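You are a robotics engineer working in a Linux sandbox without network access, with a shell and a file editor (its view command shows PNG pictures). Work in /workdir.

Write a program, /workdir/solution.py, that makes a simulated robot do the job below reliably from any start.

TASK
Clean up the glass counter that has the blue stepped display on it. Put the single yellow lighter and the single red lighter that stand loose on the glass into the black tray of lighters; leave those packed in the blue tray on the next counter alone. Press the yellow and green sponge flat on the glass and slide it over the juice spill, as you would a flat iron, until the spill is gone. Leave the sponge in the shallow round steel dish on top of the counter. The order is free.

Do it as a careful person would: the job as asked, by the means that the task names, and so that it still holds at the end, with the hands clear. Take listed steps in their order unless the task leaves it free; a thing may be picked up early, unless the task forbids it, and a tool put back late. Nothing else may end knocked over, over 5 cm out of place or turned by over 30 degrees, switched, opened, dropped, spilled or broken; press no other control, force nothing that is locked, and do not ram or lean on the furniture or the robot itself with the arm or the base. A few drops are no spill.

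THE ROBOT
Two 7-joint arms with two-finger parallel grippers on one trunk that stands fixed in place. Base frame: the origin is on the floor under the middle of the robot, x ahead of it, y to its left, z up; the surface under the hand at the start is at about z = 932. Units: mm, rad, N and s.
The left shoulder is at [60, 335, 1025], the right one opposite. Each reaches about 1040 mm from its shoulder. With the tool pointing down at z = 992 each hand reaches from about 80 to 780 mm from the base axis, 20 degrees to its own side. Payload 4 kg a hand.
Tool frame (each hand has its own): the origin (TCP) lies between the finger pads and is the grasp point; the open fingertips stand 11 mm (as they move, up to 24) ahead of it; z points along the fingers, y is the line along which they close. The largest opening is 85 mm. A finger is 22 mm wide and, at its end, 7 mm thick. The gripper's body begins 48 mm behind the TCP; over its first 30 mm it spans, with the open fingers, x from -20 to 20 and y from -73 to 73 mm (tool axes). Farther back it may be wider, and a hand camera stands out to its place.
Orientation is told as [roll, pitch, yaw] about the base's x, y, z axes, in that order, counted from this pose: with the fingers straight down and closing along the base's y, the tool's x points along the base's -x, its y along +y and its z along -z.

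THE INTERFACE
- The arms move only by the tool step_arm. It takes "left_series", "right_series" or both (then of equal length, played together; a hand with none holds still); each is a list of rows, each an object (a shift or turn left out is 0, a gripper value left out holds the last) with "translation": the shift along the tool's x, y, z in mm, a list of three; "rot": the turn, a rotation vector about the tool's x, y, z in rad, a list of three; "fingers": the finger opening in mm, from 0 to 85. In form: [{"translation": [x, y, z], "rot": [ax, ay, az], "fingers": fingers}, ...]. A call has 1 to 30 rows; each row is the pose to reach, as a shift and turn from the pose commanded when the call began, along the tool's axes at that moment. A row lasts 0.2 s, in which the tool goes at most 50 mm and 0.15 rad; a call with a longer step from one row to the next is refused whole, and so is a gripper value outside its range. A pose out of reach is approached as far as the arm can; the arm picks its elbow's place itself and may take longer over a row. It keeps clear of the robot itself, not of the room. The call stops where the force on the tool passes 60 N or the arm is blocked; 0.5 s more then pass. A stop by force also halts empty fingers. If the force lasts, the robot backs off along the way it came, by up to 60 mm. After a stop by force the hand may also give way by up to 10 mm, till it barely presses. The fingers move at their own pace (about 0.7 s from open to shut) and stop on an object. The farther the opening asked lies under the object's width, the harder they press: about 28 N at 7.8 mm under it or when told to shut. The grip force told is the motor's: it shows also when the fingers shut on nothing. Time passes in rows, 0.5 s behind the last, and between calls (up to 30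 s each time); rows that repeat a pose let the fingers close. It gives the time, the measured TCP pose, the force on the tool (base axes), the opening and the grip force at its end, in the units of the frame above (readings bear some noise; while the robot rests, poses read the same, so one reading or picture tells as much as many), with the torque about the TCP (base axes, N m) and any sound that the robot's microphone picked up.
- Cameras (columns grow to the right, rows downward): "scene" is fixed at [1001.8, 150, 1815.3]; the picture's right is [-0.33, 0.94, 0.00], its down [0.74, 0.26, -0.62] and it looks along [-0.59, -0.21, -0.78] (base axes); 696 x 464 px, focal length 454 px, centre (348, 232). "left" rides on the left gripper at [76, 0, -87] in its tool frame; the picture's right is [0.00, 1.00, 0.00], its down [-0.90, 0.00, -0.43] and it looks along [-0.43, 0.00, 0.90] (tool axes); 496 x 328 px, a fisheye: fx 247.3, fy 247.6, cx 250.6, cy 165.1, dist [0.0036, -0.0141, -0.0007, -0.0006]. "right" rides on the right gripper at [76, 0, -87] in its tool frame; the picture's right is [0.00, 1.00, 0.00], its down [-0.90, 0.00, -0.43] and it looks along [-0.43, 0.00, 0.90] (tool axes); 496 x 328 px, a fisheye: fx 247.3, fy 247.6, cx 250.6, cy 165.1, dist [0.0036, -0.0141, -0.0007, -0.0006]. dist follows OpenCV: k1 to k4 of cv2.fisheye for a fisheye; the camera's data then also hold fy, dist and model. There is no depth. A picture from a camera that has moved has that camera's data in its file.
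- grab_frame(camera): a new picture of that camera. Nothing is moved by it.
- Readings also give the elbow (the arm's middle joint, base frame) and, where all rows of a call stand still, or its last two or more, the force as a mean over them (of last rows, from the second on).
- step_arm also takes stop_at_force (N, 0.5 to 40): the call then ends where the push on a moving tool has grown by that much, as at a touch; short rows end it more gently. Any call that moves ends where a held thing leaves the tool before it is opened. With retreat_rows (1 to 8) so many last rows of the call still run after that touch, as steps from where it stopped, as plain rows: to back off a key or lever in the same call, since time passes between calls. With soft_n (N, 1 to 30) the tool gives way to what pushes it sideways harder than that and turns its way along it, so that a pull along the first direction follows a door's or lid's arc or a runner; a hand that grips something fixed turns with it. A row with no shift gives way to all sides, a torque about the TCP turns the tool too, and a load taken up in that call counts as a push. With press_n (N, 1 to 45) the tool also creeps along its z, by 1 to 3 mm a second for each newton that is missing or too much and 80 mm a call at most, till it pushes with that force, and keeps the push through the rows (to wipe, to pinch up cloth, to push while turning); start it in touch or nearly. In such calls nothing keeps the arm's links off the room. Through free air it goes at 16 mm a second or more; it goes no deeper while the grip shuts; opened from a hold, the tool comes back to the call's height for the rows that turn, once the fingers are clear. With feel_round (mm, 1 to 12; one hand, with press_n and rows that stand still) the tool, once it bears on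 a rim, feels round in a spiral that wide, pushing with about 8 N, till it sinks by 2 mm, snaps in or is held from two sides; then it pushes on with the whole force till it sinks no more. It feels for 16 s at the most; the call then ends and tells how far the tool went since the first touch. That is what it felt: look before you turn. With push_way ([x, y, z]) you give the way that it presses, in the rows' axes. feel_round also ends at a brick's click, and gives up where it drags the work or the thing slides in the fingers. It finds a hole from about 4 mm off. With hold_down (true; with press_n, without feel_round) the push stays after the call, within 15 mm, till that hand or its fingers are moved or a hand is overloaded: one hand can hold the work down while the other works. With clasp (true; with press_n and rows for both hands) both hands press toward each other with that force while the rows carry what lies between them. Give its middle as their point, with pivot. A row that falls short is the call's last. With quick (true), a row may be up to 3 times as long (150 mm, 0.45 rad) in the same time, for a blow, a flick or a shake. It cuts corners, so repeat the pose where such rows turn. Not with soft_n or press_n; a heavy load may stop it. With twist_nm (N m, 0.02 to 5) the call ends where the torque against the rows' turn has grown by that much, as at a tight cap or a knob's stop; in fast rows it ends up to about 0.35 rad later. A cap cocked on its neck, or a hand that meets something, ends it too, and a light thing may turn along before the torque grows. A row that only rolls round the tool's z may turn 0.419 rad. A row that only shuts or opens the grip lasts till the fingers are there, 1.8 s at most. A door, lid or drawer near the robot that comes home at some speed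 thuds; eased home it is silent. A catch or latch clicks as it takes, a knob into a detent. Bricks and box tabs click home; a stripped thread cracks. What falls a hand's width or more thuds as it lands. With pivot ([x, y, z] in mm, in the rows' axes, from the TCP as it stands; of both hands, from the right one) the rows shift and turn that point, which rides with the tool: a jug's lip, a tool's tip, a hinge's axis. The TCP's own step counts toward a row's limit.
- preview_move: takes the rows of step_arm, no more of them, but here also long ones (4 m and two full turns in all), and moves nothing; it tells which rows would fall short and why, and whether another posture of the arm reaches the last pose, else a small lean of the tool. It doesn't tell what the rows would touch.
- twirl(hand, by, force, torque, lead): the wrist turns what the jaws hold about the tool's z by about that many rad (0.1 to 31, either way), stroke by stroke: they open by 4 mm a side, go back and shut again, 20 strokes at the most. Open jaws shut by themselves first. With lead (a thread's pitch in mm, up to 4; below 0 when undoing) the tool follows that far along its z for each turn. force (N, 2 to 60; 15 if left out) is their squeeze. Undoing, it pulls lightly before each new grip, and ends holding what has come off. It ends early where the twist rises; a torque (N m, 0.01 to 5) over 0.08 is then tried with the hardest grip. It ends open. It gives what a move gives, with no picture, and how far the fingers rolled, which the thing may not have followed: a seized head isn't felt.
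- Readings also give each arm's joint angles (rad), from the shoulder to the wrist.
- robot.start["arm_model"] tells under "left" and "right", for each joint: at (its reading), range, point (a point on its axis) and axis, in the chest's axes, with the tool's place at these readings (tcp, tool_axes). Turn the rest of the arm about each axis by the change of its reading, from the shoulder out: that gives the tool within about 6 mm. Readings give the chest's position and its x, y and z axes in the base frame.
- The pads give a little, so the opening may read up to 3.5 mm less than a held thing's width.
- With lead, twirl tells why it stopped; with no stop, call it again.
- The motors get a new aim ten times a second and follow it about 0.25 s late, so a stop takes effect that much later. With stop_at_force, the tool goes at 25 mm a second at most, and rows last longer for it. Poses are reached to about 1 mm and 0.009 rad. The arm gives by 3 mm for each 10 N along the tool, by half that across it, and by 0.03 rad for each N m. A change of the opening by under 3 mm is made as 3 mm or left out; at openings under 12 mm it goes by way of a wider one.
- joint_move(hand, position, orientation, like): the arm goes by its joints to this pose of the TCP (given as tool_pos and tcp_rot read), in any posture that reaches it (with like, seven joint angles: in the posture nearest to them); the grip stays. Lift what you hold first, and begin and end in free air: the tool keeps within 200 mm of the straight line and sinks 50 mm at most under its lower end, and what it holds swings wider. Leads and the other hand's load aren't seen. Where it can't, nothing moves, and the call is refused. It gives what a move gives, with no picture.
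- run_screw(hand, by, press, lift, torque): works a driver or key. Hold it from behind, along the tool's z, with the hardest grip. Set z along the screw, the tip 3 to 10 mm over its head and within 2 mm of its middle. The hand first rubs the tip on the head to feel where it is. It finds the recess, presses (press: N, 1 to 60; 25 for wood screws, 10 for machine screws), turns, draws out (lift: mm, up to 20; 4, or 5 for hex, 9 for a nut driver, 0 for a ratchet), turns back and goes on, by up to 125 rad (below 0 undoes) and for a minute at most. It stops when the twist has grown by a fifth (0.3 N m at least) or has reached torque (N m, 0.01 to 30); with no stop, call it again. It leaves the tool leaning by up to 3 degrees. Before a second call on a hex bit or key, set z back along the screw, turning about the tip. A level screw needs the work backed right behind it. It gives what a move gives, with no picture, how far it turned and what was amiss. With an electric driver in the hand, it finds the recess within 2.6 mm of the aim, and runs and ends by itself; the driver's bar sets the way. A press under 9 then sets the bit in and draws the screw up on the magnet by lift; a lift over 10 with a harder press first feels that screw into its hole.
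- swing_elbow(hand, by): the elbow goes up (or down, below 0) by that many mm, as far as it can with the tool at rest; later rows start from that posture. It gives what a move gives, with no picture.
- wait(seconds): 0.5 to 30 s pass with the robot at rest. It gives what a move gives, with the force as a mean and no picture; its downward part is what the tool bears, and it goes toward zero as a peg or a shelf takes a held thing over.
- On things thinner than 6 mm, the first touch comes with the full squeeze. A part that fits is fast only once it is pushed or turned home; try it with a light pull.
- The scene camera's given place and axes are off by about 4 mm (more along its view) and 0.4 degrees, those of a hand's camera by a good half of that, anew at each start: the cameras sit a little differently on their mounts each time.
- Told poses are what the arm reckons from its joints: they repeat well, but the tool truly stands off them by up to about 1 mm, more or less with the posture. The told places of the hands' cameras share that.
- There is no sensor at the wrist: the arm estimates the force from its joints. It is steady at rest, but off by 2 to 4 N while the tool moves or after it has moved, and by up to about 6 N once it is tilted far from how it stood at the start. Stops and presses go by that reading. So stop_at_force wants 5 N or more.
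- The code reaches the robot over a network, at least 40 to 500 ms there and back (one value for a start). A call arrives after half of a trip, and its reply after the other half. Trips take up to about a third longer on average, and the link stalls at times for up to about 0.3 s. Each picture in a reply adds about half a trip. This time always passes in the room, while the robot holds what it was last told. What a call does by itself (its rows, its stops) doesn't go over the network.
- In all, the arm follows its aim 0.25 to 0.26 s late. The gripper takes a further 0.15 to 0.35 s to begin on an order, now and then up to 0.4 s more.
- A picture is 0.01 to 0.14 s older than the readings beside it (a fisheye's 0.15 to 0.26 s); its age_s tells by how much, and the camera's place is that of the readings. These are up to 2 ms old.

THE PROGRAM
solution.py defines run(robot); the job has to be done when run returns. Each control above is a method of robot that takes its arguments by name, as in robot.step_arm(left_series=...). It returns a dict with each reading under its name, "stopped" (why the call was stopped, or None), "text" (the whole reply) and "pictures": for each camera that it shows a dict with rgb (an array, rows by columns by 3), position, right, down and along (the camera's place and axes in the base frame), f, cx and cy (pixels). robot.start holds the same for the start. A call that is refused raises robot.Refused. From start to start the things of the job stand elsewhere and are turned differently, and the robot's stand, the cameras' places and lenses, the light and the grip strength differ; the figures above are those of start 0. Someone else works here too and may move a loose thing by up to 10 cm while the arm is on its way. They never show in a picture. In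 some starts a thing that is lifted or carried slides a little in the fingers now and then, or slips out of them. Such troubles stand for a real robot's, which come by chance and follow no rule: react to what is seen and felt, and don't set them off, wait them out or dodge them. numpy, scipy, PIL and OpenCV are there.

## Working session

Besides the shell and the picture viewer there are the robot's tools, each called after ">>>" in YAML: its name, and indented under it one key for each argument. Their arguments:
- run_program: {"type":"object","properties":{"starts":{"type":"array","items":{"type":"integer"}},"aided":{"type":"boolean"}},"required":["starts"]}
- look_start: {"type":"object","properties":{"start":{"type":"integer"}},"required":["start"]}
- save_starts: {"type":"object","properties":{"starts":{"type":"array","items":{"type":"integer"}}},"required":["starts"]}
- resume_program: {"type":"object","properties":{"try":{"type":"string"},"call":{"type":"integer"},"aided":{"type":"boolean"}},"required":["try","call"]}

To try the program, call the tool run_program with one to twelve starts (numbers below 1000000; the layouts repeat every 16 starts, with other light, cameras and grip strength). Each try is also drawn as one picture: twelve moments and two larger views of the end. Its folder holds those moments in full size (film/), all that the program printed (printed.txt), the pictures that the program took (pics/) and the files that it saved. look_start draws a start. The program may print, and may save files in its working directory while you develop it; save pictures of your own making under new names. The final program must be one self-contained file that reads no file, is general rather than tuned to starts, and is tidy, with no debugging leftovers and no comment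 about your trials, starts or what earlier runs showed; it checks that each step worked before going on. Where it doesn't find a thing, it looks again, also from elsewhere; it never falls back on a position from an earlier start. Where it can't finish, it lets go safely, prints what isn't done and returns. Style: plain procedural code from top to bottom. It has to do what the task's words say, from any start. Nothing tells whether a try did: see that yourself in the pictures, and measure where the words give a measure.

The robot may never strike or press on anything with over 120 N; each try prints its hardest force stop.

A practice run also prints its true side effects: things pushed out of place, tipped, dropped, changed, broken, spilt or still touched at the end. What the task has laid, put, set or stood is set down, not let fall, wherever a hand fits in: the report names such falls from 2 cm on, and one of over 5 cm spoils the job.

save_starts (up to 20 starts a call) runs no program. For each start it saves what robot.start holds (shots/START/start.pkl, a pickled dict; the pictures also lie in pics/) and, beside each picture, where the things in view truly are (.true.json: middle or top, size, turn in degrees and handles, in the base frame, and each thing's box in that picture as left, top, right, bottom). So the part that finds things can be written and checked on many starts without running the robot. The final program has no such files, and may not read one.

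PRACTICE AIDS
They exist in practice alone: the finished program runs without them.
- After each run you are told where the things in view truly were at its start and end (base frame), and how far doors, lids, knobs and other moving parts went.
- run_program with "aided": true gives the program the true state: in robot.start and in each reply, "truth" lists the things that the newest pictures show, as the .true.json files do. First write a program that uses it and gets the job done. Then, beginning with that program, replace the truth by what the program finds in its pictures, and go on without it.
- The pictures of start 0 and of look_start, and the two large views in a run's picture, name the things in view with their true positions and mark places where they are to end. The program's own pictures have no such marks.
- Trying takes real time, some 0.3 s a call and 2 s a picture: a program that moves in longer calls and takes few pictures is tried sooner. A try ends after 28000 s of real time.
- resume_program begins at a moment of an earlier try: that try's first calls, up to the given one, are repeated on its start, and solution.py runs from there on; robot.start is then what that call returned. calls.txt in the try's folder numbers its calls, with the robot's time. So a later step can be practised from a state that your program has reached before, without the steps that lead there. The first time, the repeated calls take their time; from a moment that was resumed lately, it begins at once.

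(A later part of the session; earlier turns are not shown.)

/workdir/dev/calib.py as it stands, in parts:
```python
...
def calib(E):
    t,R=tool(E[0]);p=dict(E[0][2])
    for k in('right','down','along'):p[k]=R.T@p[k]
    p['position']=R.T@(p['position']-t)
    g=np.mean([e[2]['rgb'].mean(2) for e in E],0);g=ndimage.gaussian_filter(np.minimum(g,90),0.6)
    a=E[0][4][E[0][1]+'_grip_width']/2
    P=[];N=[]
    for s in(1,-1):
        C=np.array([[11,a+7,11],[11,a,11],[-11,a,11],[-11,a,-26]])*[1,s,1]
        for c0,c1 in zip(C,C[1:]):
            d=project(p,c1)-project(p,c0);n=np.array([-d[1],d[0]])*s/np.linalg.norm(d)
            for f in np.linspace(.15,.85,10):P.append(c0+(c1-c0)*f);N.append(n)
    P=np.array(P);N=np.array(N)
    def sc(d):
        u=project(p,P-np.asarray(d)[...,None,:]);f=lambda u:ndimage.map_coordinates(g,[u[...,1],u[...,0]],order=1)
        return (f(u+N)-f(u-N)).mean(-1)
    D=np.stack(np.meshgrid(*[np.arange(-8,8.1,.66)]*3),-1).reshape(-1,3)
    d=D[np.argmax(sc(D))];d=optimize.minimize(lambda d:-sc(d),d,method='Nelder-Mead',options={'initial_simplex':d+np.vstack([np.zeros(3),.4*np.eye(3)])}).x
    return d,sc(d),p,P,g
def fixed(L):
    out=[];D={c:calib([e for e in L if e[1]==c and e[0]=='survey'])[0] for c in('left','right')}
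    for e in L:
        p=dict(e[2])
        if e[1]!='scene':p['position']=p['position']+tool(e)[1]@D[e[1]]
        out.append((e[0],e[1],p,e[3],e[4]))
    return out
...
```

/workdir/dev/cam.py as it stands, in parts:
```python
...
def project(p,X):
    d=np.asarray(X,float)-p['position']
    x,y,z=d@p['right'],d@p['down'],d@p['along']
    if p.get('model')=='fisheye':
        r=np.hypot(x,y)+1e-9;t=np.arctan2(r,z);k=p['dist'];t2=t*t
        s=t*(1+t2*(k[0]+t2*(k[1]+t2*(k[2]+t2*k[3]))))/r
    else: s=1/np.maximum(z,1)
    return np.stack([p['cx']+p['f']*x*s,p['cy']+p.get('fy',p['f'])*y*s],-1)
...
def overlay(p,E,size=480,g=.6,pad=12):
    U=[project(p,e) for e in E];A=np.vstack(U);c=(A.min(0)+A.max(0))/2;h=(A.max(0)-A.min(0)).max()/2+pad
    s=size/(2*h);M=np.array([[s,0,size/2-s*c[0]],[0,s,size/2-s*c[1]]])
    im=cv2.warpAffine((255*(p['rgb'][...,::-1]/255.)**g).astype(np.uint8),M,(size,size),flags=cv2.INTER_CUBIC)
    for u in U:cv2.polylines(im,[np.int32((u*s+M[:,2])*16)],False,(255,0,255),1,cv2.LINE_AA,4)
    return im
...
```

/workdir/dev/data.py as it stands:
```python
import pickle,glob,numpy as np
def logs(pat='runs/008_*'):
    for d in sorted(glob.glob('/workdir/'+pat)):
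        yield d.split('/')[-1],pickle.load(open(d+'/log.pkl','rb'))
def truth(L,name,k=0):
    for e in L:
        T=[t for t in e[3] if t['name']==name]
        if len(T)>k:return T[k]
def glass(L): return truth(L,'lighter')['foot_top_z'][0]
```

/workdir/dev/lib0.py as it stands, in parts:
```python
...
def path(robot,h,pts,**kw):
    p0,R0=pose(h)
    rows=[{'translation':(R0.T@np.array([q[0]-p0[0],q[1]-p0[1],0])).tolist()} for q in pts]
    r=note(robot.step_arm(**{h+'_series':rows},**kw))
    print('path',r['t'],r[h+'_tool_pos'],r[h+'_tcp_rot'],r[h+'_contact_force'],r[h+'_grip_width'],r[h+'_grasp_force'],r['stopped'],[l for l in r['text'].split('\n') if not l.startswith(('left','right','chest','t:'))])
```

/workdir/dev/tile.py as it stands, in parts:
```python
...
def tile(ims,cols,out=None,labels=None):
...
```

View /workdir/dev/t.png

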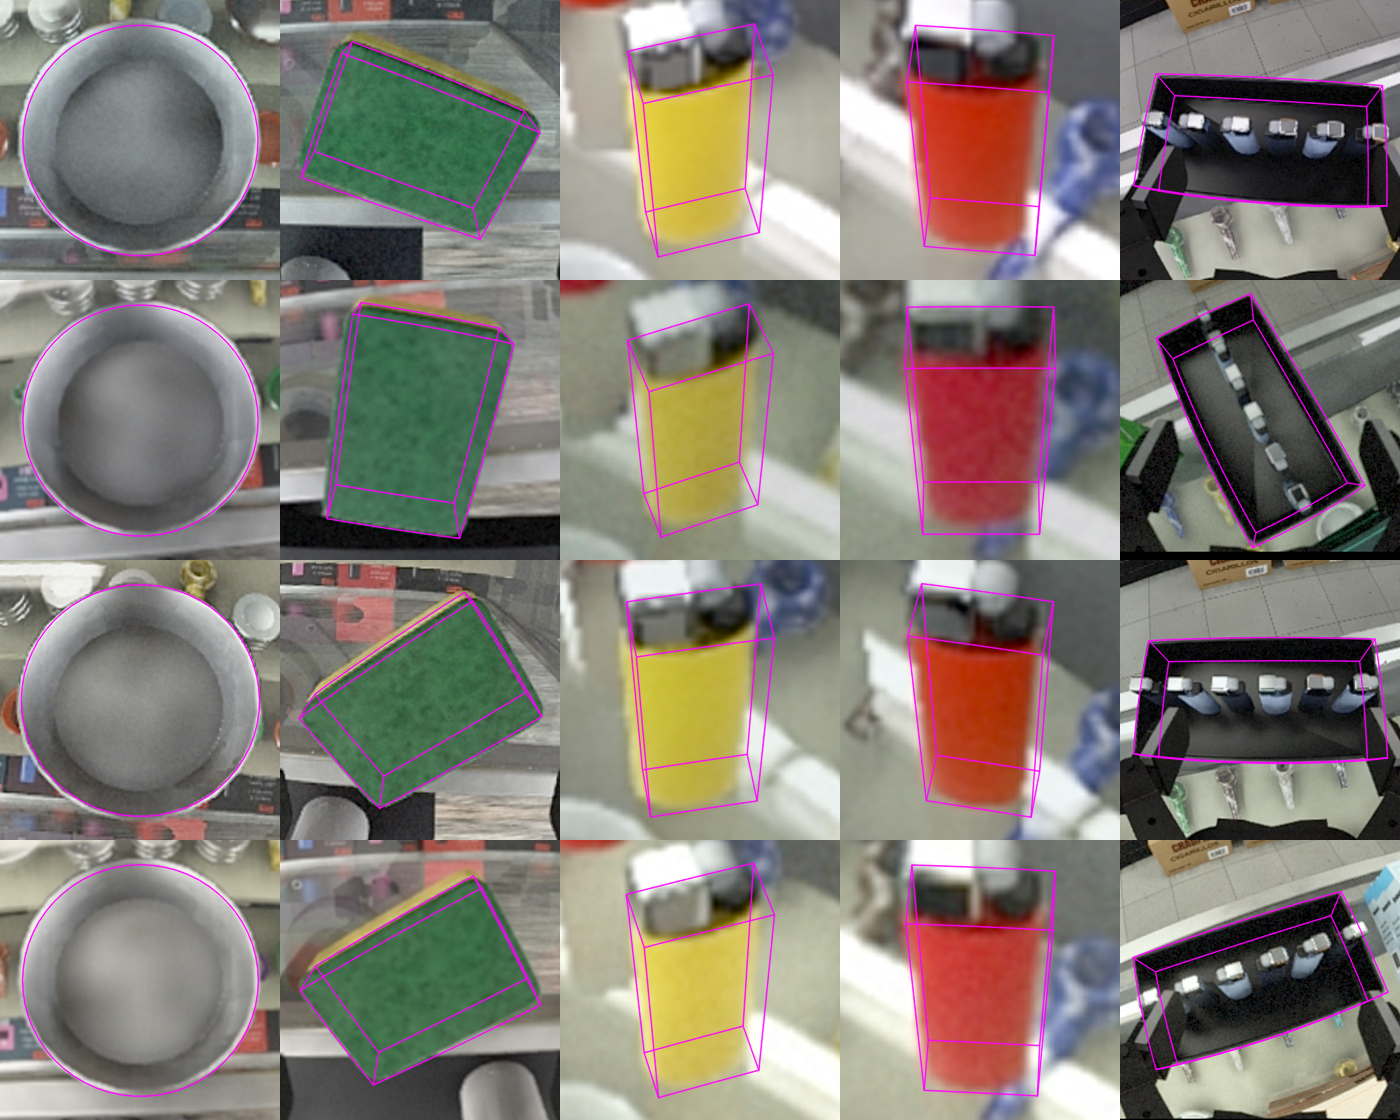

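```bash
cd /workdir; cat > dev/col.py <<'E'
from calib import *
def wb(P):
    a=np.concatenate([p['rgb'][:190:3,60:440:3].reshape(-1,3) for p in P]).astype(float);g=np.ones(3)
    for tol in(.3,.15,.08):
        b=a*g;m=(np.ptp(b,axis=1)<tol*b.max(1))&(a.max(1)<245)&(a.max(1)>50);g=a[m].mean()/a[m].mean(0)
    return g
def stat(p,g,X):
    u=project(p,X).round().astype(int);u=u[(u[:,0]>=0)&(u[:,0]<496)&(u[:,1]>=0)&(u[:,1]<328)]
    if not len(u):return '-'
    im=cv2.GaussianBlur(np.float32(p['rgb']*g),(0,0),.7);h=cv2.cvtColor(im,cv2.COLOR_RGB2HSV)[u[:,1],u[:,0]];h[:,0]=(h[:,0]+60)%360-60
    return '%3d %.2f %3d'%tuple(np.median(h,0))
for n,L in logs():
    F=fixed(L);G=glass(L);W={c:wb([e[2] for e in L if e[1]==c and e[0]=='survey']) for c in('left','right')}
    g=lambda tag,k=0:[e[2] for e in F if e[0]==tag][k]
    col=lambda t,d=20:np.array(t['centre'])+np.linspace([0,0,-d],[0,0,d*.3],20)
    T=truth(L,'black lighter tray');Y=truth(L,'lighter');Rd=truth(L,'lighter',1);S=truth(L,'sponge');D=truth(L,'blue counter display')
    rnd=np.random.uniform(-1,1,(99,3))
    print(n[-2:],W['left'].round(2),'Y',stat(g('lighter'),W['left'],col(Y)),'|',stat(g('lighter',1),W['left'],col(Y)),'R',stat(g('lighter',2),W['left'],col(Rd)),'|',stat(g('lighter',3),W['left'],col(Rd)),'Sp',stat(g('sponge'),W['right'],S['centre']+rnd*[20,20,0]+[0,0,16]),'T',stat(g('tray'),W['left'],T['top']+rnd*[40,40,0]+[0,0,25]),'J',stat(g('spill'),W['right'],Y['centre']+rnd*[25,25,0]+[-150,-80,-40]),'D',stat(g('survey',1),W['left'],Rd['centre']+rnd*[30,0,30]+[0,170,30]),'med',np.median(g('tray')['rgb'][:190].max(2)))
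E
cd dev; python3 col.py
```

```text
17 [0.98 0.98 1.05] Y  47 0.87 182 |  48 0.83 179 R   5 0.98 146 |   5 0.93 154 Sp 142 0.66  61 T 226 0.45  10 J  23 0.54 140 D 226 0.89  61 med 77.0
18 [1.   0.92 1.09] Y  44 0.81 137 |  46 0.77 141 R  -4 0.90 115 |  -3 0.83 118 Sp 143 0.62  60 T 221 0.43   9 J  31 0.62 185 D 227 0.53  57 med 69.0
19 [0.99 0.95 1.07] Y  48 0.85 158 |  50 0.82 183 R   7 0.99 138 |   7 0.93 160 Sp 136 0.57  61 T 225 0.42  11 J  22 0.47 139 D 229 0.82  68 med 71.0
21 [0.97 0.94 1.1 ] Y  46 0.79 183 |  46 0.73 188 R   0 0.85 155 |   2 0.84 145 Sp 139 0.60  59 T 222 0.40  10 J  21 0.48 172 D 228 0.79  75 med 95.0
22 [0.95 0.98 1.07] Y  46 0.85 179 |  47 0.77 207 R   1 0.90 176 |   2 0.85 153 Sp 132 0.65  68 T 226 0.41  12 J  26 0.50 170 D 227 0.81  67 med 90.0
23 [1.06 0.9  1.06] Y  49 0.76 176 |  49 0.73 188 R   6 0.93 144 |   6 0.91 132 Sp 130 0.59  58 T 226 0.45   8 J  26 0.56 176 D 227 0.69  64 med 79.0
26 [0.91 0.99 1.12] Y  45 0.82 173 |  46 0.80 173 R   2 0.91 149 |   3 0.85 122 Sp 136 0.70  68 T 228 0.28   6 J  24 0.55 223 D 233 0.62  65 med 92.0
27 [0.95 0.96 1.11] Y  44 0.81 159 |  45 0.76 192 R  -1 0.89 145 |   0 0.83 160 Sp 137 0.61  57 T 223 0.40  12 J  29 0.58 141 D 230 0.85  64 med 77.0
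```

```bash
cd /workdir; mkdir -p src; cat > src/a_head.py <<'E'
"""Clean up the glass counter: wipe the juice, leave the sponge in the dish, put the lighters away.

The right hand wipes, the left hand carries the lighters. Things are found by fitting their
outlines to several pictures at once, which tells them from the goods that show through the glass.
Lengths are in mm and angles in rad; a pose is a pair (position, matrix of axes) in the base frame.
"""
import itertools

import cv2
import numpy as np
from scipy import ndimage, optimize
from scipy.spatial import cKDTree
from scipy.spatial.transform import Rotation

DEG = np.pi / 180
UP = np.array([0.0, 0.0, 1.0])

SHOULDER = {"left": np.array([60.0, 335.0, 1025.0]), "right": np.array([60.0, -335.0, 1025.0])}
UPPER_ARM, FOREARM, WRIST_TO_TCP = 421.0, 314.0, 310.0
OPEN = 85.0

ROUGH_GLASS_HEIGHT = 932.0
SPONGE_LENGTH, SPONGE_WIDTH, SPONGE_HEIGHT = 90.0, 60.0, 32.0
DISH_RADIUS, DISH_HEIGHT = 53.0, 29.0
TRAY_LENGTH, TRAY_WIDTH, TRAY_HEIGHT, TRAY_FLOOR = 200.0, 100.0, 50.0, 4.0
LIGHTER_WIDTH, LIGHTER_THICKNESS, LIGHTER_BODY, LIGHTER_HEIGHT = 24.0, 12.0, 62.0, 79.0

now = {}    # the robot's latest readings
world = {}  # what has been found out about the counter


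# ---------------------------------------------------------------- geometry

def wrap(angle, period=2 * np.pi):
    return (angle + period / 2) % period - period / 2


def level(angle):
    """The level unit vector with that bearing."""
    return np.array([np.cos(angle), np.sin(angle), 0.0])


def bearing(vector):
    return np.arctan2(vector[1], vector[0])


def turned(rotation_vector):
    return Rotation.from_rotvec(rotation_vector).as_matrix()


def over_glass(point, height=0.0):
    return np.array([point[0], point[1], world["glass"] + height])


def apart(a, b):
    """The level distance between two points."""
    return np.hypot(a[0] - b[0], a[1] - b[1])


def placed(points, pose):
    return pose[0] + points @ pose[1].T


def grid(xs, ys, zs):
    return np.stack(np.meshgrid(xs, ys, zs, indexing="ij"), -1).astype(float)


def slab(length, width, bottom, top, rounding=0.0):
    """The corner points of an upright block with rounded upright edges."""
    angles = (np.arange(4)[:, None] * 90 + [1, 30, 60, 89]).ravel() * DEG
    out = np.column_stack([np.cos(angles), np.sin(angles)])
    rim = np.sign(out) * [length / 2 - rounding, width / 2 - rounding] + out * rounding
    return np.unique([(x, y, z) for x, y in rim for z in (bottom, top)], axis=0)


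def ramp(value, zero, one):
    return np.clip((value - zero) / (one - zero), 0, 1)


def climb(score, start, steps):
    """The nearest peak of score, as (argument, value)."""
    simplex = np.vstack([np.zeros(len(steps)), np.eye(len(steps))])
    best = optimize.minimize(lambda k: -score(start + k * steps), simplex[0], method="Nelder-Mead",
                             options={"initial_simplex": simplex, "xatol": 0.05, "fatol": 1e-3,
                                      "maxfev": 70 * len(steps)})
    return start + best.x * steps, -best.fun


E
cat > src/b_see.py <<'E'
# ---------------------------------------------------------------- pictures

def project(view, points):
    """The pixels (column, row) at which the view shows these points."""
    x, y, z = np.moveaxis((points - view["position"]) @ view["axes"], -1, 0)
    if view.get("model") == "fisheye":
        out = np.hypot(x, y) + 1e-9
        angle = np.minimum(np.arctan2(out, z), 1.5)
        scale = angle * np.polyval([*view["dist"][::-1], 1.0], angle ** 2) / out
    else:
        scale = 1 / np.maximum(z, 1.0)
    return np.stack([view["cx"] + view["f"] * x * scale,
                     view["cy"] + view.get("fy", view["f"]) * y * scale], -1)


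def sample(image, pixels):
    """The image's values at these pixels; NaN beyond its edge."""
    return ndimage.map_coordinates(image, [pixels[..., 1], pixels[..., 0]], order=1, cval=np.nan)


def fingertip(opening):
    """How far the fingertips stand ahead of the TCP."""
    return np.sqrt(57.0 ** 2 - (opening / 2 - 5.5) ** 2) - 32.4


def blind_pixels(view):
    """Where a hand camera sees only its own gripper or the rim of its lens."""
    rows, columns = np.indices(view["rgb"].shape[:2])
    blind = np.zeros(rows.shape, np.uint8)
    if view["camera"] == "scene":
        return blind > 0
    gap, tip = view["opening"] / 2, fingertip(view["opening"])
    for side in (1, -1):
        pad = grid([-12, 12], [gap - 1.5, gap + 10], [tip - 38, tip + 1.5])
        joint = grid([-14, 16], [gap - 1, gap + 27], [tip - 50, tip - 32])
        root = grid([-20, 22], [6, 74], [-80, -48])
        palm = grid([-20, 22], [-40, 40], [-80, -58])
        for part in ([pad], [joint, root], [palm]):
            points = placed(np.reshape(part, (-1, 3)) * [1, side, 1], view["tool"])
            cv2.fillConvexPoly(blind, cv2.convexHull(np.int32(project(view, points))), 1)
    return (blind > 0) | (np.hypot(columns - view["cx"], rows - view["cy"]) > 1.04 * view["f"])


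def layer(view, name):
    """How surely, from 0 to 1, each pixel has the named colour; NaN where the camera is blind."""
    if "hsv" not in view:
        balanced = np.float32(view["rgb"] * world["gains"][view["camera"]])
        hue, saturation, value = cv2.split(
            cv2.cvtColor(cv2.GaussianBlur(balanced, (0, 0), 0.7), cv2.COLOR_RGB2HSV))
        view["blind"] = blind_pixels(view)
        view["hsv"] = hue, saturation, value / np.percentile(value[~view["blind"]], 65)
    hue, saturation, value = view["hsv"]

    def tinted(middle, spread, strength, brightness):
        return (ramp(abs(wrap(hue - middle, 360)), spread + 3, spread - 3)
                * ramp(saturation, strength - 0.1, strength + 0.1)
                * ramp(value, 0.7 * brightness, brightness))

    rules = {"red": lambda: tinted(-3, 19, 0.55, 0.4),
             "yellow": lambda: tinted(50, 15, 0.5, 0.5),
             "green": lambda: tinted(130, 32, 0.33, 0.15),
             "blue": lambda: tinted(220, 28, 0.35, 0.28),
             "juice": lambda: tinted(21, 19, 0.27, 0.4),
             "sponge": lambda: np.maximum(tinted(110, 52, 0.33, 0.15), tinted(50, 18, 0.45, 0.3)),
             "black": lambda: ramp(value, 0.4, 0.2),
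             "light": lambda: np.log(value + 0.15)}
    if name not in view:
        view[name] = np.where(view["blind"], np.nan, rules[name]())
    return view[name]


def white_balance(views):
    """Channel gains that turn the near-grey parts of these pictures grey."""
    pixels = np.concatenate([view["rgb"][::4, ::4].reshape(-1, 3) for view in views]).astype(float)
    pixels = pixels[(pixels.max(1) > 50) & (pixels.max(1) < 245)]
    gains = np.ones(3)
    for share in (70, 50, 35):
        tint = np.ptp(pixels * gains, axis=1) / (pixels * gains).max(1)
        grey = pixels[tint <= np.percentile(tint, share)]
        gains = grey.mean() / grey.mean(0)
    return gains


def mount_error(views):
    """How far a hand camera sits from its told place, in tool axes, by the edges of the pads."""
    grey = np.mean([view["rgb"].mean(2) for view in views], 0)
    grey = ndimage.gaussian_filter(np.minimum(grey, 90), 0.6)
    lens = dict(views[0],
                position=np.mean([(v["position"] - v["tool"][0]) @ v["tool"][1] for v in views], 0),
                axes=np.mean([v["tool"][1].T @ v["axes"] for v in views], 0))
    gap, tip = lens["opening"] / 2, fingertip(lens["opening"])
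    points, outward = [], []
    for side in (1, -1):
        corners = np.array([[11, gap + 7, tip], [11, gap, tip], [-11, gap, tip], [-11, gap, tip - 37]])
        corners[:, 1] *= side
        for a, b in zip(corners, corners[1:]):
            along = project(lens, b) - project(lens, a)
            points += [a + (b - a) * share for share in np.linspace(0.15, 0.85, 10)]
            outward += [side * np.array([-along[1], along[0]]) / np.linalg.norm(along)] * 10

    def sharpness(error):
        pixels = project(lens, np.array(points) - error[..., None, :])
        return (sample(grey, pixels + outward) - sample(grey, pixels - outward)).mean(-1)

    errors = grid(*[np.arange(-10, 10.1, 0.8)] * 3).reshape(-1, 3)
    return climb(sharpness, errors[np.argmax(sharpness(errors))], np.full(3, 0.4))[0]


# ---------------------------------------------------------------- finding things

def agreement(views, name, points, least=2):
    """The share of the views that show the colour at each point; 0 where too few see it."""
    values = np.array([sample(layer(view, name), project(view, points)) for view in views])
    seen = np.isfinite(values).sum(0)
    return np.nansum(values, 0) / np.maximum(seen, 1) * (seen >= min(least, len(views)))


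def counter_grid(spacing, heights):
    """Points over the part of the counter that the hands can reach."""
    return grid(np.arange(180, 950, spacing), np.arange(-680, 680, spacing),
                world["glass"] + np.array(heights))


def lumps(views, name, spacing, heights, most=6):
    """The largest clusters of points above the glass that have this colour in every view."""
    points = counter_grid(spacing, heights)
    labels, count = ndimage.label(agreement(views, name, points) > 0.72)
    sizes = np.bincount(labels.ravel(), minlength=count + 1)[1:]
    return [points[labels == k + 1] for k in np.argsort(-sizes)[:most] if sizes[k] >= 8]


def outline_contrast(view, name, points, band):
    """How well the outline of a convex solid parts the colour from its surroundings, up to 1."""
    rays = (points - view["position"]) @ view["axes"]
    if rays[:, 2].min() < 5:
        return np.nan, 0.0
    corners = points[cv2.convexHull(np.float32(rays[:, :2] / rays[:, 2:]), returnPoints=False)[:, 0]]
    corners = np.vstack([corners, corners[0]])
    run = np.r_[0, np.cumsum(np.linalg.norm(np.diff(project(view, corners), axis=0), axis=1))]
    stops = np.linspace(0, run[-1], 72, endpoint=False)
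    pixels = project(view, np.column_stack([np.interp(stops, run, axis) for axis in corners.T]))
    along = np.roll(pixels, -1, 0) - np.roll(pixels, 1, 0)
    outward = along[:, ::-1] * [1, -1] / (np.linalg.norm(along, axis=1, keepdims=True) + 1e-9)
    reach = max(2.0, band * view["f"] / np.linalg.norm(rays[0]))
    offsets = reach * np.array([-0.25, -0.6, -1.0, 0.25, 0.6, 1.0])[:, None, None]
    values = sample(layer(view, name), pixels + offsets * outward)
    contrast = (values[:3] - values[3:]).mean(0)
    seen = np.isfinite(contrast)
    return (contrast[seen].mean() if seen.any() else np.nan), seen.mean()


def match(views, parts, pose, band=2.5):
    """How well a thing made of (colour, points) parts fits the views at that pose, up to 1."""
    contrast, seen = np.transpose([outline_contrast(view, name, placed(points, pose), band)
                                   for view in views for name, points in parts])
    return np.nansum(contrast * seen) / (seen.sum() + 0.1 * len(parts))


def fit(views, parts, pose, free, bands):
    """Fit a pose to the views; free lists which of x, y, z and the turns about them may change."""
    size = np.ptp(parts[0][1], axis=0)
    turn = 2 / np.array([size.max(), size.max(), np.abs(pose[1][:2] * size).max()])

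    def changed(change):
        full = np.zeros(6)
        full[free] = change
        return pose[0] + full[:3], turned(full[3:]) @ pose[1]

    for band in bands:
        change, quality = climb(lambda change: match(views, parts, changed(change), band),
                                np.zeros(len(free)), 0.7 * band * np.r_[1, 1, 1, turn][free])
        pose = changed(change)
    return quality, pose


SLIDING, RISING, TUMBLING = [0, 1, 5], [0, 1, 2, 5], [0, 1, 2, 3, 4, 5]
SPONGE = [("green", slab(SPONGE_LENGTH, SPONGE_WIDTH, 9, SPONGE_HEIGHT / 2, 6)),
          ("sponge", slab(SPONGE_LENGTH, SPONGE_WIDTH, -SPONGE_HEIGHT / 2, SPONGE_HEIGHT / 2, 6))]
TRAY = [("black", slab(TRAY_LENGTH - 1, TRAY_WIDTH - 1, 0, TRAY_HEIGHT))]
LIGHTER = slab(LIGHTER_WIDTH - 0.5, LIGHTER_THICKNESS - 0.5, -LIGHTER_BODY / 2, LIGHTER_BODY / 2, 5.7)


def best_of(fits, least):
    """The pose of the best fit, or None if it isn't good enough."""
    quality, pose = max(fits, key=lambda entry: entry[0], default=(0, None))
    trace("quality", round(quality, 2), [round(f[0], 2) for f in fits])  #DEV
    return pose if quality > least else None


def long_way(points):
    """The bearing in which a cluster of points is longest."""
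    return bearing(np.linalg.eigh(np.cov(points[:, :2].T))[1][:, 1])


def find_sponge(views, free):
    """The pose of the sponge's middle, with x along its length and z out of its green side."""
    fits = []
    for lump in lumps(views, "sponge", 6, [20, 32, 44, 56]):
        flat = turned(long_way(lump) * UP)
        for height, roll in [(16, 0)] + [(34, 0), (16, np.pi), (30, np.pi / 2), (30, -np.pi / 2)] * (free == TUMBLING):
            pose = over_glass(lump.mean(0), height), flat @ turned([roll, 0, 0])
            fits.append(fit(views, SPONGE, pose, SLIDING, [12]))
    fits = [fit(views, SPONGE, pose, free, [8, 4, 2]) for _, pose in sorted(fits, key=lambda f: -f[0])[:2]]
    return best_of(fits, 0.45)


def find_tray(views):
    """The pose of the middle of the black tray's underside, with x along its length."""
    return best_of([fit(views, TRAY, (over_glass(lump.mean(0)), turned((long_way(lump) + turn) * UP)),
                        SLIDING, [30, 10, 3])
                    for lump in lumps(views, "black", 8, [10, 28, 46], 4) if len(lump) > 150
                    for turn in (0, -0.7, 0.7)], 0.45)


def find_lighter(views, colour):
    """The pose of the middle of a lighter's coloured body, with x along its width and z its length."""
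    upright, fallen = [], []
    parts = [(colour, LIGHTER)]
    for lump in lumps(views, colour, 4, np.arange(4, 90, 6), 8):
        if np.ptp(lump[:, :2], axis=0).max() > 110:
            continue
        for yaw in (0, 60 * DEG, 120 * DEG):
            pose = over_glass(lump.mean(0), LIGHTER_BODY / 2), turned(yaw * UP)
            upright.append(fit(views, parts, pose, SLIDING, [6, 2]))
        pose = lump.mean(0), turned((long_way(lump) + np.pi / 2) * UP) @ turned([np.pi / 2, 0, 0])
        quality, pose = fit(views, parts, pose, RISING, [6, 2])
        fallen.append((quality - 0.05, pose))
    return best_of(upright + fallen, 0.45)


def rim_strength(views, centres, blur):
    """How much of an edge the views show all round the rim of a dish at each centre, up to 1."""
    outward = np.array([level(angle) for angle in np.arange(0, 360, 9) * DEG])
    total = weight = 0
    for view in views:
        light = layer(view, "light")
        slopes = [ndimage.gaussian_filter(light, blur, order=order, truncate=2.5) * blur
                  for order in ((0, 1), (1, 0))]
        pixels = project(view, centres[..., None, :] + DISH_RADIUS * outward)
        along = np.roll(pixels, 1, -2) - np.roll(pixels, -1, -2)
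        along /= np.linalg.norm(along, axis=-1, keepdims=True) + 1e-9
        right, down = (sample(slope, pixels) for slope in slopes)
        edge = abs(right * along[..., 1] - down * along[..., 0])
        edge = np.tanh(15 * (edge - 2 * abs(right * along[..., 0] + down * along[..., 1])))
        total = total + np.nansum(np.maximum(edge, 0), -1)
        weight = weight + np.isfinite(edge).sum(-1)
    return total / (weight + 0.3 * len(outward))


def find_dish(views, near=None, within=130):
    """The point of the glass under the middle of the steel dish."""
    centres = counter_grid(4, [DISH_HEIGHT]).reshape(-1, 3)
    if near is not None:
        centres = centres[apart(centres.T, near) < within]
    centre = centres[np.argmax(rim_strength(views, centres, 1.5))]
    centres = centre + grid(np.arange(-5, 5.1, 0.5), np.arange(-5, 5.1, 0.5), [0]).reshape(-1, 3)
    strength = rim_strength(views, centres, 1.0)
    return best_of([(strength.max(), over_glass(centres[np.argmax(strength)]))], 0.3)


def juice_patches(views):
    """Patches of the glass that look juice-coloured from every side, as (sharpness, points).

    Only what lies flat on the glass has its edge in the same place in all views.
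    """
    points = counter_grid(2, [0])[:, :, 0]
    share = ndimage.gaussian_filter(agreement(views, "juice", points), 1.0)
    labels, count = ndimage.label(ndimage.binary_opening(share > 0.62, iterations=2))
    patches = []
    for k in range(1, count + 1):
        patch = ndimage.binary_fill_holes(labels == k)
        around = ndimage.binary_dilation(patch, iterations=7) & ~ndimage.binary_dilation(patch, iterations=2)
        patches.append((share[patch].mean() - share[around].mean(), points[patch]))
    return patches


E
cat > dev/trace.py <<'E'
def trace(*a):
    print('  .',*a)
E
cat > dev/off.py <<'E'
import sys,time;sys.path.insert(0,'/workdir/dev')
from data import *;from tile import tile;import cam
for f in('src/a_head.py','src/b_see.py','dev/trace.py'):exec(open('/workdir/'+f).read())
np.set_printoptions(precision=1,suppress=True,linewidth=200)
def mkview(e):
    v=dict(e[2],camera=e[1],tag=e[0],truth=e[3]);v['axes']=np.column_stack([v['right'],v['down'],v['along']])
    if e[1]!='scene':
        h=e[1];v['tool']=np.array(e[4][h+'_tool_pos']),Rotation.from_euler('xyz',e[4][h+'_tcp_rot']).as_matrix()@np.diag([-1.,1,-1]);v['opening']=e[4][h+'_grip_width']
    return v
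def prep(L):
    V=[mkview(e) for e in L];world['gains']={};world['glass']=glass(L)
    for c in('left','right','scene'):
        S=[v for v in V if v['camera']==c and v['tag']=='survey'];world['gains'][c]=white_balance(S)
        if c!='scene':
            d=mount_error(S)
            for v in V:
                if v['camera']==c:v['position']=v['position']+v['tool'][1]@d
    return V
def sel(V,tag,c=None):return [v for v in V if v['tag']==tag and (c is None or v['camera'] in c)]
def err(pose,t,dz=0):
    if pose is None:return None
    if 'corners' in t:
        c=np.array(t['corners']);yaw=bearing(max(c[1]-c[0],c[2]-c[1],key=lambda v:np.hypot(*v[:2])))/DEG
    else:yaw=t['yaw']
    return np.r_[pose[0]-t.get('centre',t.get('top'))+[0,0,dz],wrap(bearing(pose[1][:,0])/DEG-yaw,180),np.arccos(min(1,pose[1][2,2]))/DEG]
E
cat > dev/t1.py <<'E'
from off import *
import off
Q=[]
off.trace=lambda *a:Q.append((float(a[1]),[float(x) for x in sorted(set(a[2]))[::-1][1:4]]))
for n,L in logs():
    V=prep(L);print(n,world['gains']['left'].round(2)*100);SR=sel(V,'survey','right');SL=sel(V,'survey','left')
    def show(name,f):
        T=time.time();r=f();print('   ',name,r,Q[-1],'%.1fs'%(time.time()-T))
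    G=world['glass'];world['glass']=932
    show('sponge',lambda:err(find_sponge(SR,RISING),truth(L,'sponge')));world['glass']=G
    show('sponge1',lambda:err(find_sponge(sel(V,'sponge'),SLIDING),truth(L,'sponge')))
    D=np.array(truth(L,'used ashtray')['top'])
    show('dish',lambda:find_dish(SR)-D);show('dish1',lambda:find_dish(sel(V,'dish'),D)-D)
    show('tray',lambda:err(find_tray(SL+sel(V,'survey','scene')),truth(L,'black lighter tray'),4))
    show('tray1',lambda:err(find_tray(sel(V,'tray')[1:]),truth(L,'black lighter tray'),4))
    for k,c in enumerate(('yellow','red')):
        show(c,lambda:err(find_lighter(SL,c),truth(L,'lighter',k),8.5))
        show(c+'2',lambda:err(find_lighter(sel(V,'lighter')[2*k:2*k+2],c),truth(L,'lighter',k),8.5))
    for vs in(SR+SL,sel(V,'spill')):print('    juice',[(round(float(s),2),len(p)*4,p.mean(0)[:2]) for s,p in juice_patches(vs) if len(p)>60])
E
cd dev; python3 t1.py > t1.txt; for k in 'sponge ' sponge1 'dish ' dish1 'tray ' tray1 'yellow ' yellow2 'red ' red2 juice; do grep " $k" t1.txt | cut -c1-190; done
```

```text
    sponge [ 1.3 -1.1  0.9 -0.2  0. ] (0.61, [0.23]) 0.7s
    sponge [ 2.2  1.  -2.6  0.3  0. ] (0.59, [0.3]) 0.9s
    sponge [ 3.6  0.9 -4.   0.   0. ] (0.51, [0.25]) 0.7s
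    sponge [ 3.9  0.5 -2.5  0.6  0. ] (0.59, [0.19]) 0.8s
    sponge [ 3.6  1.3 -1.1 -0.2  0. ] (0.54, [0.19]) 0.8s
    sponge [ 2.2  2.6 -0.6 -0.4  0. ] (0.59, [0.25]) 0.8s
    sponge [ 2.   4.  -2.8 -0.4  0. ] (0.49, [0.31]) 0.8s
    sponge [ 3.8  1.4 -2.4  0.1  0. ] (0.59, [0.13]) 0.7s
    sponge1 [5.3 1.4 0.  0.1 0. ] (0.46, [0.17]) 0.2s
    sponge1 [ 1.9  0.8  0.  -0.3  0. ] (0.55, [0.17]) 0.2s
    sponge1 [ 3.8 -0.8 -1.  -0.7  0. ] (0.6, [0.02]) 0.2s
    sponge1 [ 3.6 -0.5 -1.   0.3  0. ] (0.54, [0.15]) 0.2s
    sponge1 [2.3 1.  0.  0.6 0. ] (0.48, [0.06]) 0.2s
    sponge1 [ 3.9  0.5 -1.  -0.1  0. ] (0.46, [0.18]) 0.2s
    sponge1 None (0.4, [0.05]) 0.2s
    sponge1 [ 2.1 -0.3 -1.  -0.6  0. ] (0.66, [0.15]) 0.2s
    dish [ 4.  -1.5 -4. ] (0.61, []) 1.5s
    dish [ 1.5 -1.5 -4. ] (0.61, []) 1.5s
    dish [ 1.5  0.5 -4. ] (0.55, []) 1.5s
    dish [ 3. -1. -4.] (0.59, []) 1.5s
    dish [ 2.  -2.5 -4. ] (0.57, []) 1.5s
    dish [ 3.   1.5 -4. ] (0.65, []) 1.5s
    dish [ 3.  3. -4.] (0.68, []) 1.5s
    dish [ 3.   0.5 -4. ] (0.62, []) 1.3s
    dish1 [ 3.5  0.5 -4. ] (0.71, []) 0.0s
    dish1 [ 2.   0.5 -4. ] (0.65, []) 0.0s
    dish1 [ 2.   1.5 -4. ] (0.67, []) 0.0s
    dish1 [ 3.5  0.5 -4. ] (0.63, []) 0.0s
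    dish1 [ 1.5 -0.5 -4. ] (0.62, []) 0.0s
    dish1 [ 2. -3. -4.] (0.65, []) 0.0s
    dish1 [ 2.  1. -4.] (0.67, []) 0.0s
    dish1 [ 2.  -0.5 -4. ] (0.66, []) 0.0s
    tray [-1.1  1.8  0.  -0.1  0. ] (0.49, [0.33, 0.32, 0.26]) 1.0s
    tray None (0.42, [0.35, 0.15, 0.14]) 1.0s
    tray None (0.44, [0.33, 0.26, 0.13]) 1.1s
    tray [-2.8  6.5 -1.   0.7  0. ] (0.48, [0.33, 0.29, 0.28]) 1.0s
    tray None (0.43, [0.27]) 0.7s
    tray None (0.34, [0.21, 0.19, 0.18]) 1.0s
    tray None (0.41, [0.21, 0.18, 0.14]) 1.3s
    tray None (0.37, [0.16, 0.14, 0.11]) 0.7s
    tray1 [-2.5 -1.6  0.   0.8  0. ] (0.47, [0.46, 0.38, 0.37]) 0.4s
    tray1 [-2.1  0.6  0.  -1.1  0. ] (0.54, [0.52, 0.1]) 0.1s
    tray1 [-0.4 -0.2  0.   1.2  0. ] (0.57, [0.48, 0.18, 0.17]) 0.2s
    tray1 [ 0.5  1.4 -1.   0.1  0. ] (0.6, [0.38]) 0.3s
    tray1 [ 347.  -649.3    0.   -69.4    0. ] (0.49, [0.46, 0.44, 0.37]) 0.3s
    tray1 [-1.6 -1.3  0.   1.   0. ] (0.56, [0.36]) 0.2s
    tray1 [-0.   2.9  0.   0.6  0. ] (0.49, [0.42, 0.29, 0.11]) 0.2s
    tray1 [-1.6 -0.2  0.   1.6  0. ] (0.52, [0.16, 0.14, 0.13]) 0.2s
    yellow None (0.41, [0.14]) 0.5s
    yellow [ 1.4  1.8 -0.5 25.4  0. ] (0.5, [0.07]) 0.5s
    yellow [ 3.   1.9 -0.5  5.6  0. ] (0.46, [0.28, 0.17, 0.12]) 0.8s
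    yellow None (0.37, [0.25, 0.21, 0.14]) 0.8s
    yellow None (0.32, [0.31, 0.3, 0.2]) 0.9s
    yellow None (0.39, [0.23, 0.09]) 0.4s
    yellow [ 3.1  2.7 -0.5 18.2  0. ] (0.48, [0.29, 0.27, 0.2]) 0.8s
    yellow [ 1.8  2.7 -0.5 22.3  0. ] (0.45, [0.08]) 0.5s
    yellow2 None (0.43, [0.1]) 0.4s
    yellow2 [ 1.2  1.2 -0.5 13.5  0. ] (0.45, [0.06]) 0.3s
    yellow2 None (0.43, [0.07]) 0.3s
    yellow2 None (0.42, [0.41, 0.07]) 0.4s
    yellow2 None (0.45, [0.06]) 0.4s
    yellow2 None (0.43, [0.09]) 0.3s
    yellow2 None (0.38, [0.05]) 0.3s
    yellow2 [201.4  45.   -0.5 -19.1   0. ] (0.48, [0.44, 0.43, 0.34]) 0.5s
    red [2.6 2.1 0.5 4.6 0. ] (0.46, [0.36, 0.22]) 0.5s
    red [ 0.7  2.2 -0.5  6.2  0. ] (0.57, [0.25]) 0.5s
    red [ 2.4  2.9 -0.5 -4.1  0. ] (0.52, [0.39, 0.21]) 0.5s
    red None (0.45, [0.42, 0.11]) 0.4s
    red None (0.44, [0.12, 0.11, 0.07]) 0.8s
    red [ 0.3  2.1 -0.5 10.1  0. ] (0.5, [0.17]) 0.5s
    red [ 2.4  2.7 -0.5  4.9  0. ] (0.56, [0.14]) 0.4s
    red [ 2.3  2.1 -0.5  6.   0. ] (0.49, [0.35, 0.23]) 0.5s
    red2 [ 0.1  0.9  0.5 13.   0. ] (0.47, [0.1]) 0.3s
    red2 [ 1.9  1.2 -0.5 16.9  0. ] (0.46, [0.31, 0.24, 0.05]) 0.5s
    red2 [ 0.1  0.6 -0.5 10.5  0. ] (0.47, [0.34, 0.09]) 0.3s
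    red2 None (0.44, [0.35, 0.18, 0.17]) 0.6s
    red2 [ 3.   0.9 -0.5 17.5  0. ] (0.45, [0.25, 0.24, 0.05]) 0.5s
    red2 None (0.41, [0.38, 0.06]) 0.3s
    red2 None (0.43, [0.37, 0.29, 0.28]) 0.5s
    red2 None (0.44, [0.33, 0.09]) 0.3s
    juice [(0.84, 7568, array([396.6, 106.2])), (0.6, 3288, array([ 511.5, -224.9])), (0.48, 428, array([580.6, 249. ])), (0.5, 1080, array([ 622.9, -163.1])), (0.41, 1500, array([ 613.4, -2
    juice [(0.91, 7608, array([393.3, 107.3])), (0.73, 1352, array([ 516.8, -176.7]))]
    juice [(0.85, 7960, array([430.4, 183.1])), (0.57, 3316, array([ 576.3, -133.5])), (0.39, 356, array([ 625.1, -576.7])), (0.45, 712, array([ 665.6, -586.4])), (0.48, 736, array([684.5, -
    juice [(0.83, 7400, array([427.3, 184.3])), (0.72, 712, array([571.9, -79.6]))]
    juice [(0.81, 7224, array([425.5, 110.7])), (0.58, 3312, array([ 515.5, -233.7])), (0.63, 1156, array([634.9, 232.2])), (0.34, 336, array([ 616.8, -298.7])), (0.59, 972, array([ 635.3, -
    juice [(0.89, 7048, array([425.1, 107.9])), (0.66, 588, array([ 517.8, -175.5]))]
    juice [(0.43, 1016, array([194.1, 518.4])), (0.82, 7376, array([358.8, 122. ])), (0.47, 1984, array([ 482.4, -207.5])), (0.5, 832, array([ 589.2, -139.5])), (0.56, 22396, array([871.3,  
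    juice [(0.7, 1036, array([213.2, 437.5])), (0.89, 7536, array([356.6, 120.6])), (0.72, 1016, array([ 487.8, -156.8]))]
    juice [(0.81, 7404, array([345.1, 135.9])), (0.46, 2300, array([ 480.9, -188.7])), (0.47, 1084, array([ 587.7, -119.7])), (0.28, 520, array([ 582.8, -236.5])), (0.56, 21896, array([877.7
    juice [(0.85, 7480, array([339.6, 134.2])), (0.61, 624, array([ 477.1, -126.3]))]
    juice [(0.77, 7804, array([404.1, 192. ])), (0.49, 2868, array([ 542.7, -134.5])), (0.44, 632, array([651.9, -61.7])), (0.57, 1220, array([ 646.3, -183.7])), (0.6, 348, array([787.7,  80
    juice [(0.85, 7616, array([402.9, 191.1])), (0.7, 696, array([539.6, -73.5]))]
    juice [(0.78, 8160, array([397.3, 190.4])), (0.53, 3160, array([ 551.3, -125.4])), (0.3, 268, array([ 621.4, -564.5])), (0.44, 656, array([656.1, -50.9])), (0.43, 616, array([ 657.5, -57
    juice [(0.81, 7408, array([392.7, 188.9]))]
    juice [(0.47, 432, array([273.2, 501.5])), (0.37, 488, array([273.6, 621.1])), (0.41, 916, array([280. , 660.8])), (0.86, 7776, array([375.7, 132.5])), (0.5, 2168, array([ 453.4, -213. ]
    juice [(0.91, 7568, array([375.2, 130.6])), (0.68, 1076, array([ 463.1, -170.5]))]
```

```bash
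cd /workdir/dev; cat >> off.py <<'E'
def show_fit(v,name,pts,size=260,pad=10):
    u=project(v,pts);rays=(pts-v['position'])@v['axes'];C=pts[cv2.convexHull(np.float32(rays[:,:2]/rays[:,2:]),returnPoints=False)[:,0]]
    E=[np.linspace(a,b,10) for a,b in zip(C,np.roll(C,1,0))]
    l=np.nan_to_num(layer(v,name),nan=.5)
    return np.vstack([cam.overlay(v,E,size,.7,pad),cam.overlay(dict(v,rgb=np.dstack([l*255]*3)),E,size,1,pad)])
def tpose(t,dz=0):
    if 'corners' in t:
        c=np.array(t['corners']);yaw=bearing(max(c[1]-c[0],c[2]-c[1],key=lambda v:np.hypot(*v[:2])))
    else:yaw=t['yaw']*DEG
    return np.array(t.get('centre',t.get('top')))-[0,0,dz],turned(yaw*UP)
E
cat > t2.py <<'E'
from off import *
ims=[]
for n,L in list(logs())[4:7:2]:
    V=prep(L)
    for vs,parts,pose in((sel(V,'sponge'),SPONGE,tpose(truth(L,'sponge'))),(sel(V,'lighter')[:2],[('yellow',LIGHTER)],tpose(truth(L,'lighter'),8.5)),(sel(V,'lighter')[3:],[('red',LIGHTER)],tpose(truth(L,'lighter',1),8.5)),(sel(V,'tray')[1:],TRAY,tpose(truth(L,'black lighter tray'),4))):
        q,pose=fit(vs,parts,pose,SLIDING,[4,2]);print(q)
        for v in vs:
            for name,pts in parts: ims.append(show_fit(v,name,placed(pts,pose)))
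tile(ims,6,'t.png')
E
python3 t2.py
```

```text
0.4843470860611308
0.4437721769014994
0.4479231888597661
0.4235917260480481
0.4254411160945892
0.38964160851069857
0.4603955420580777
0.417245169346397
```

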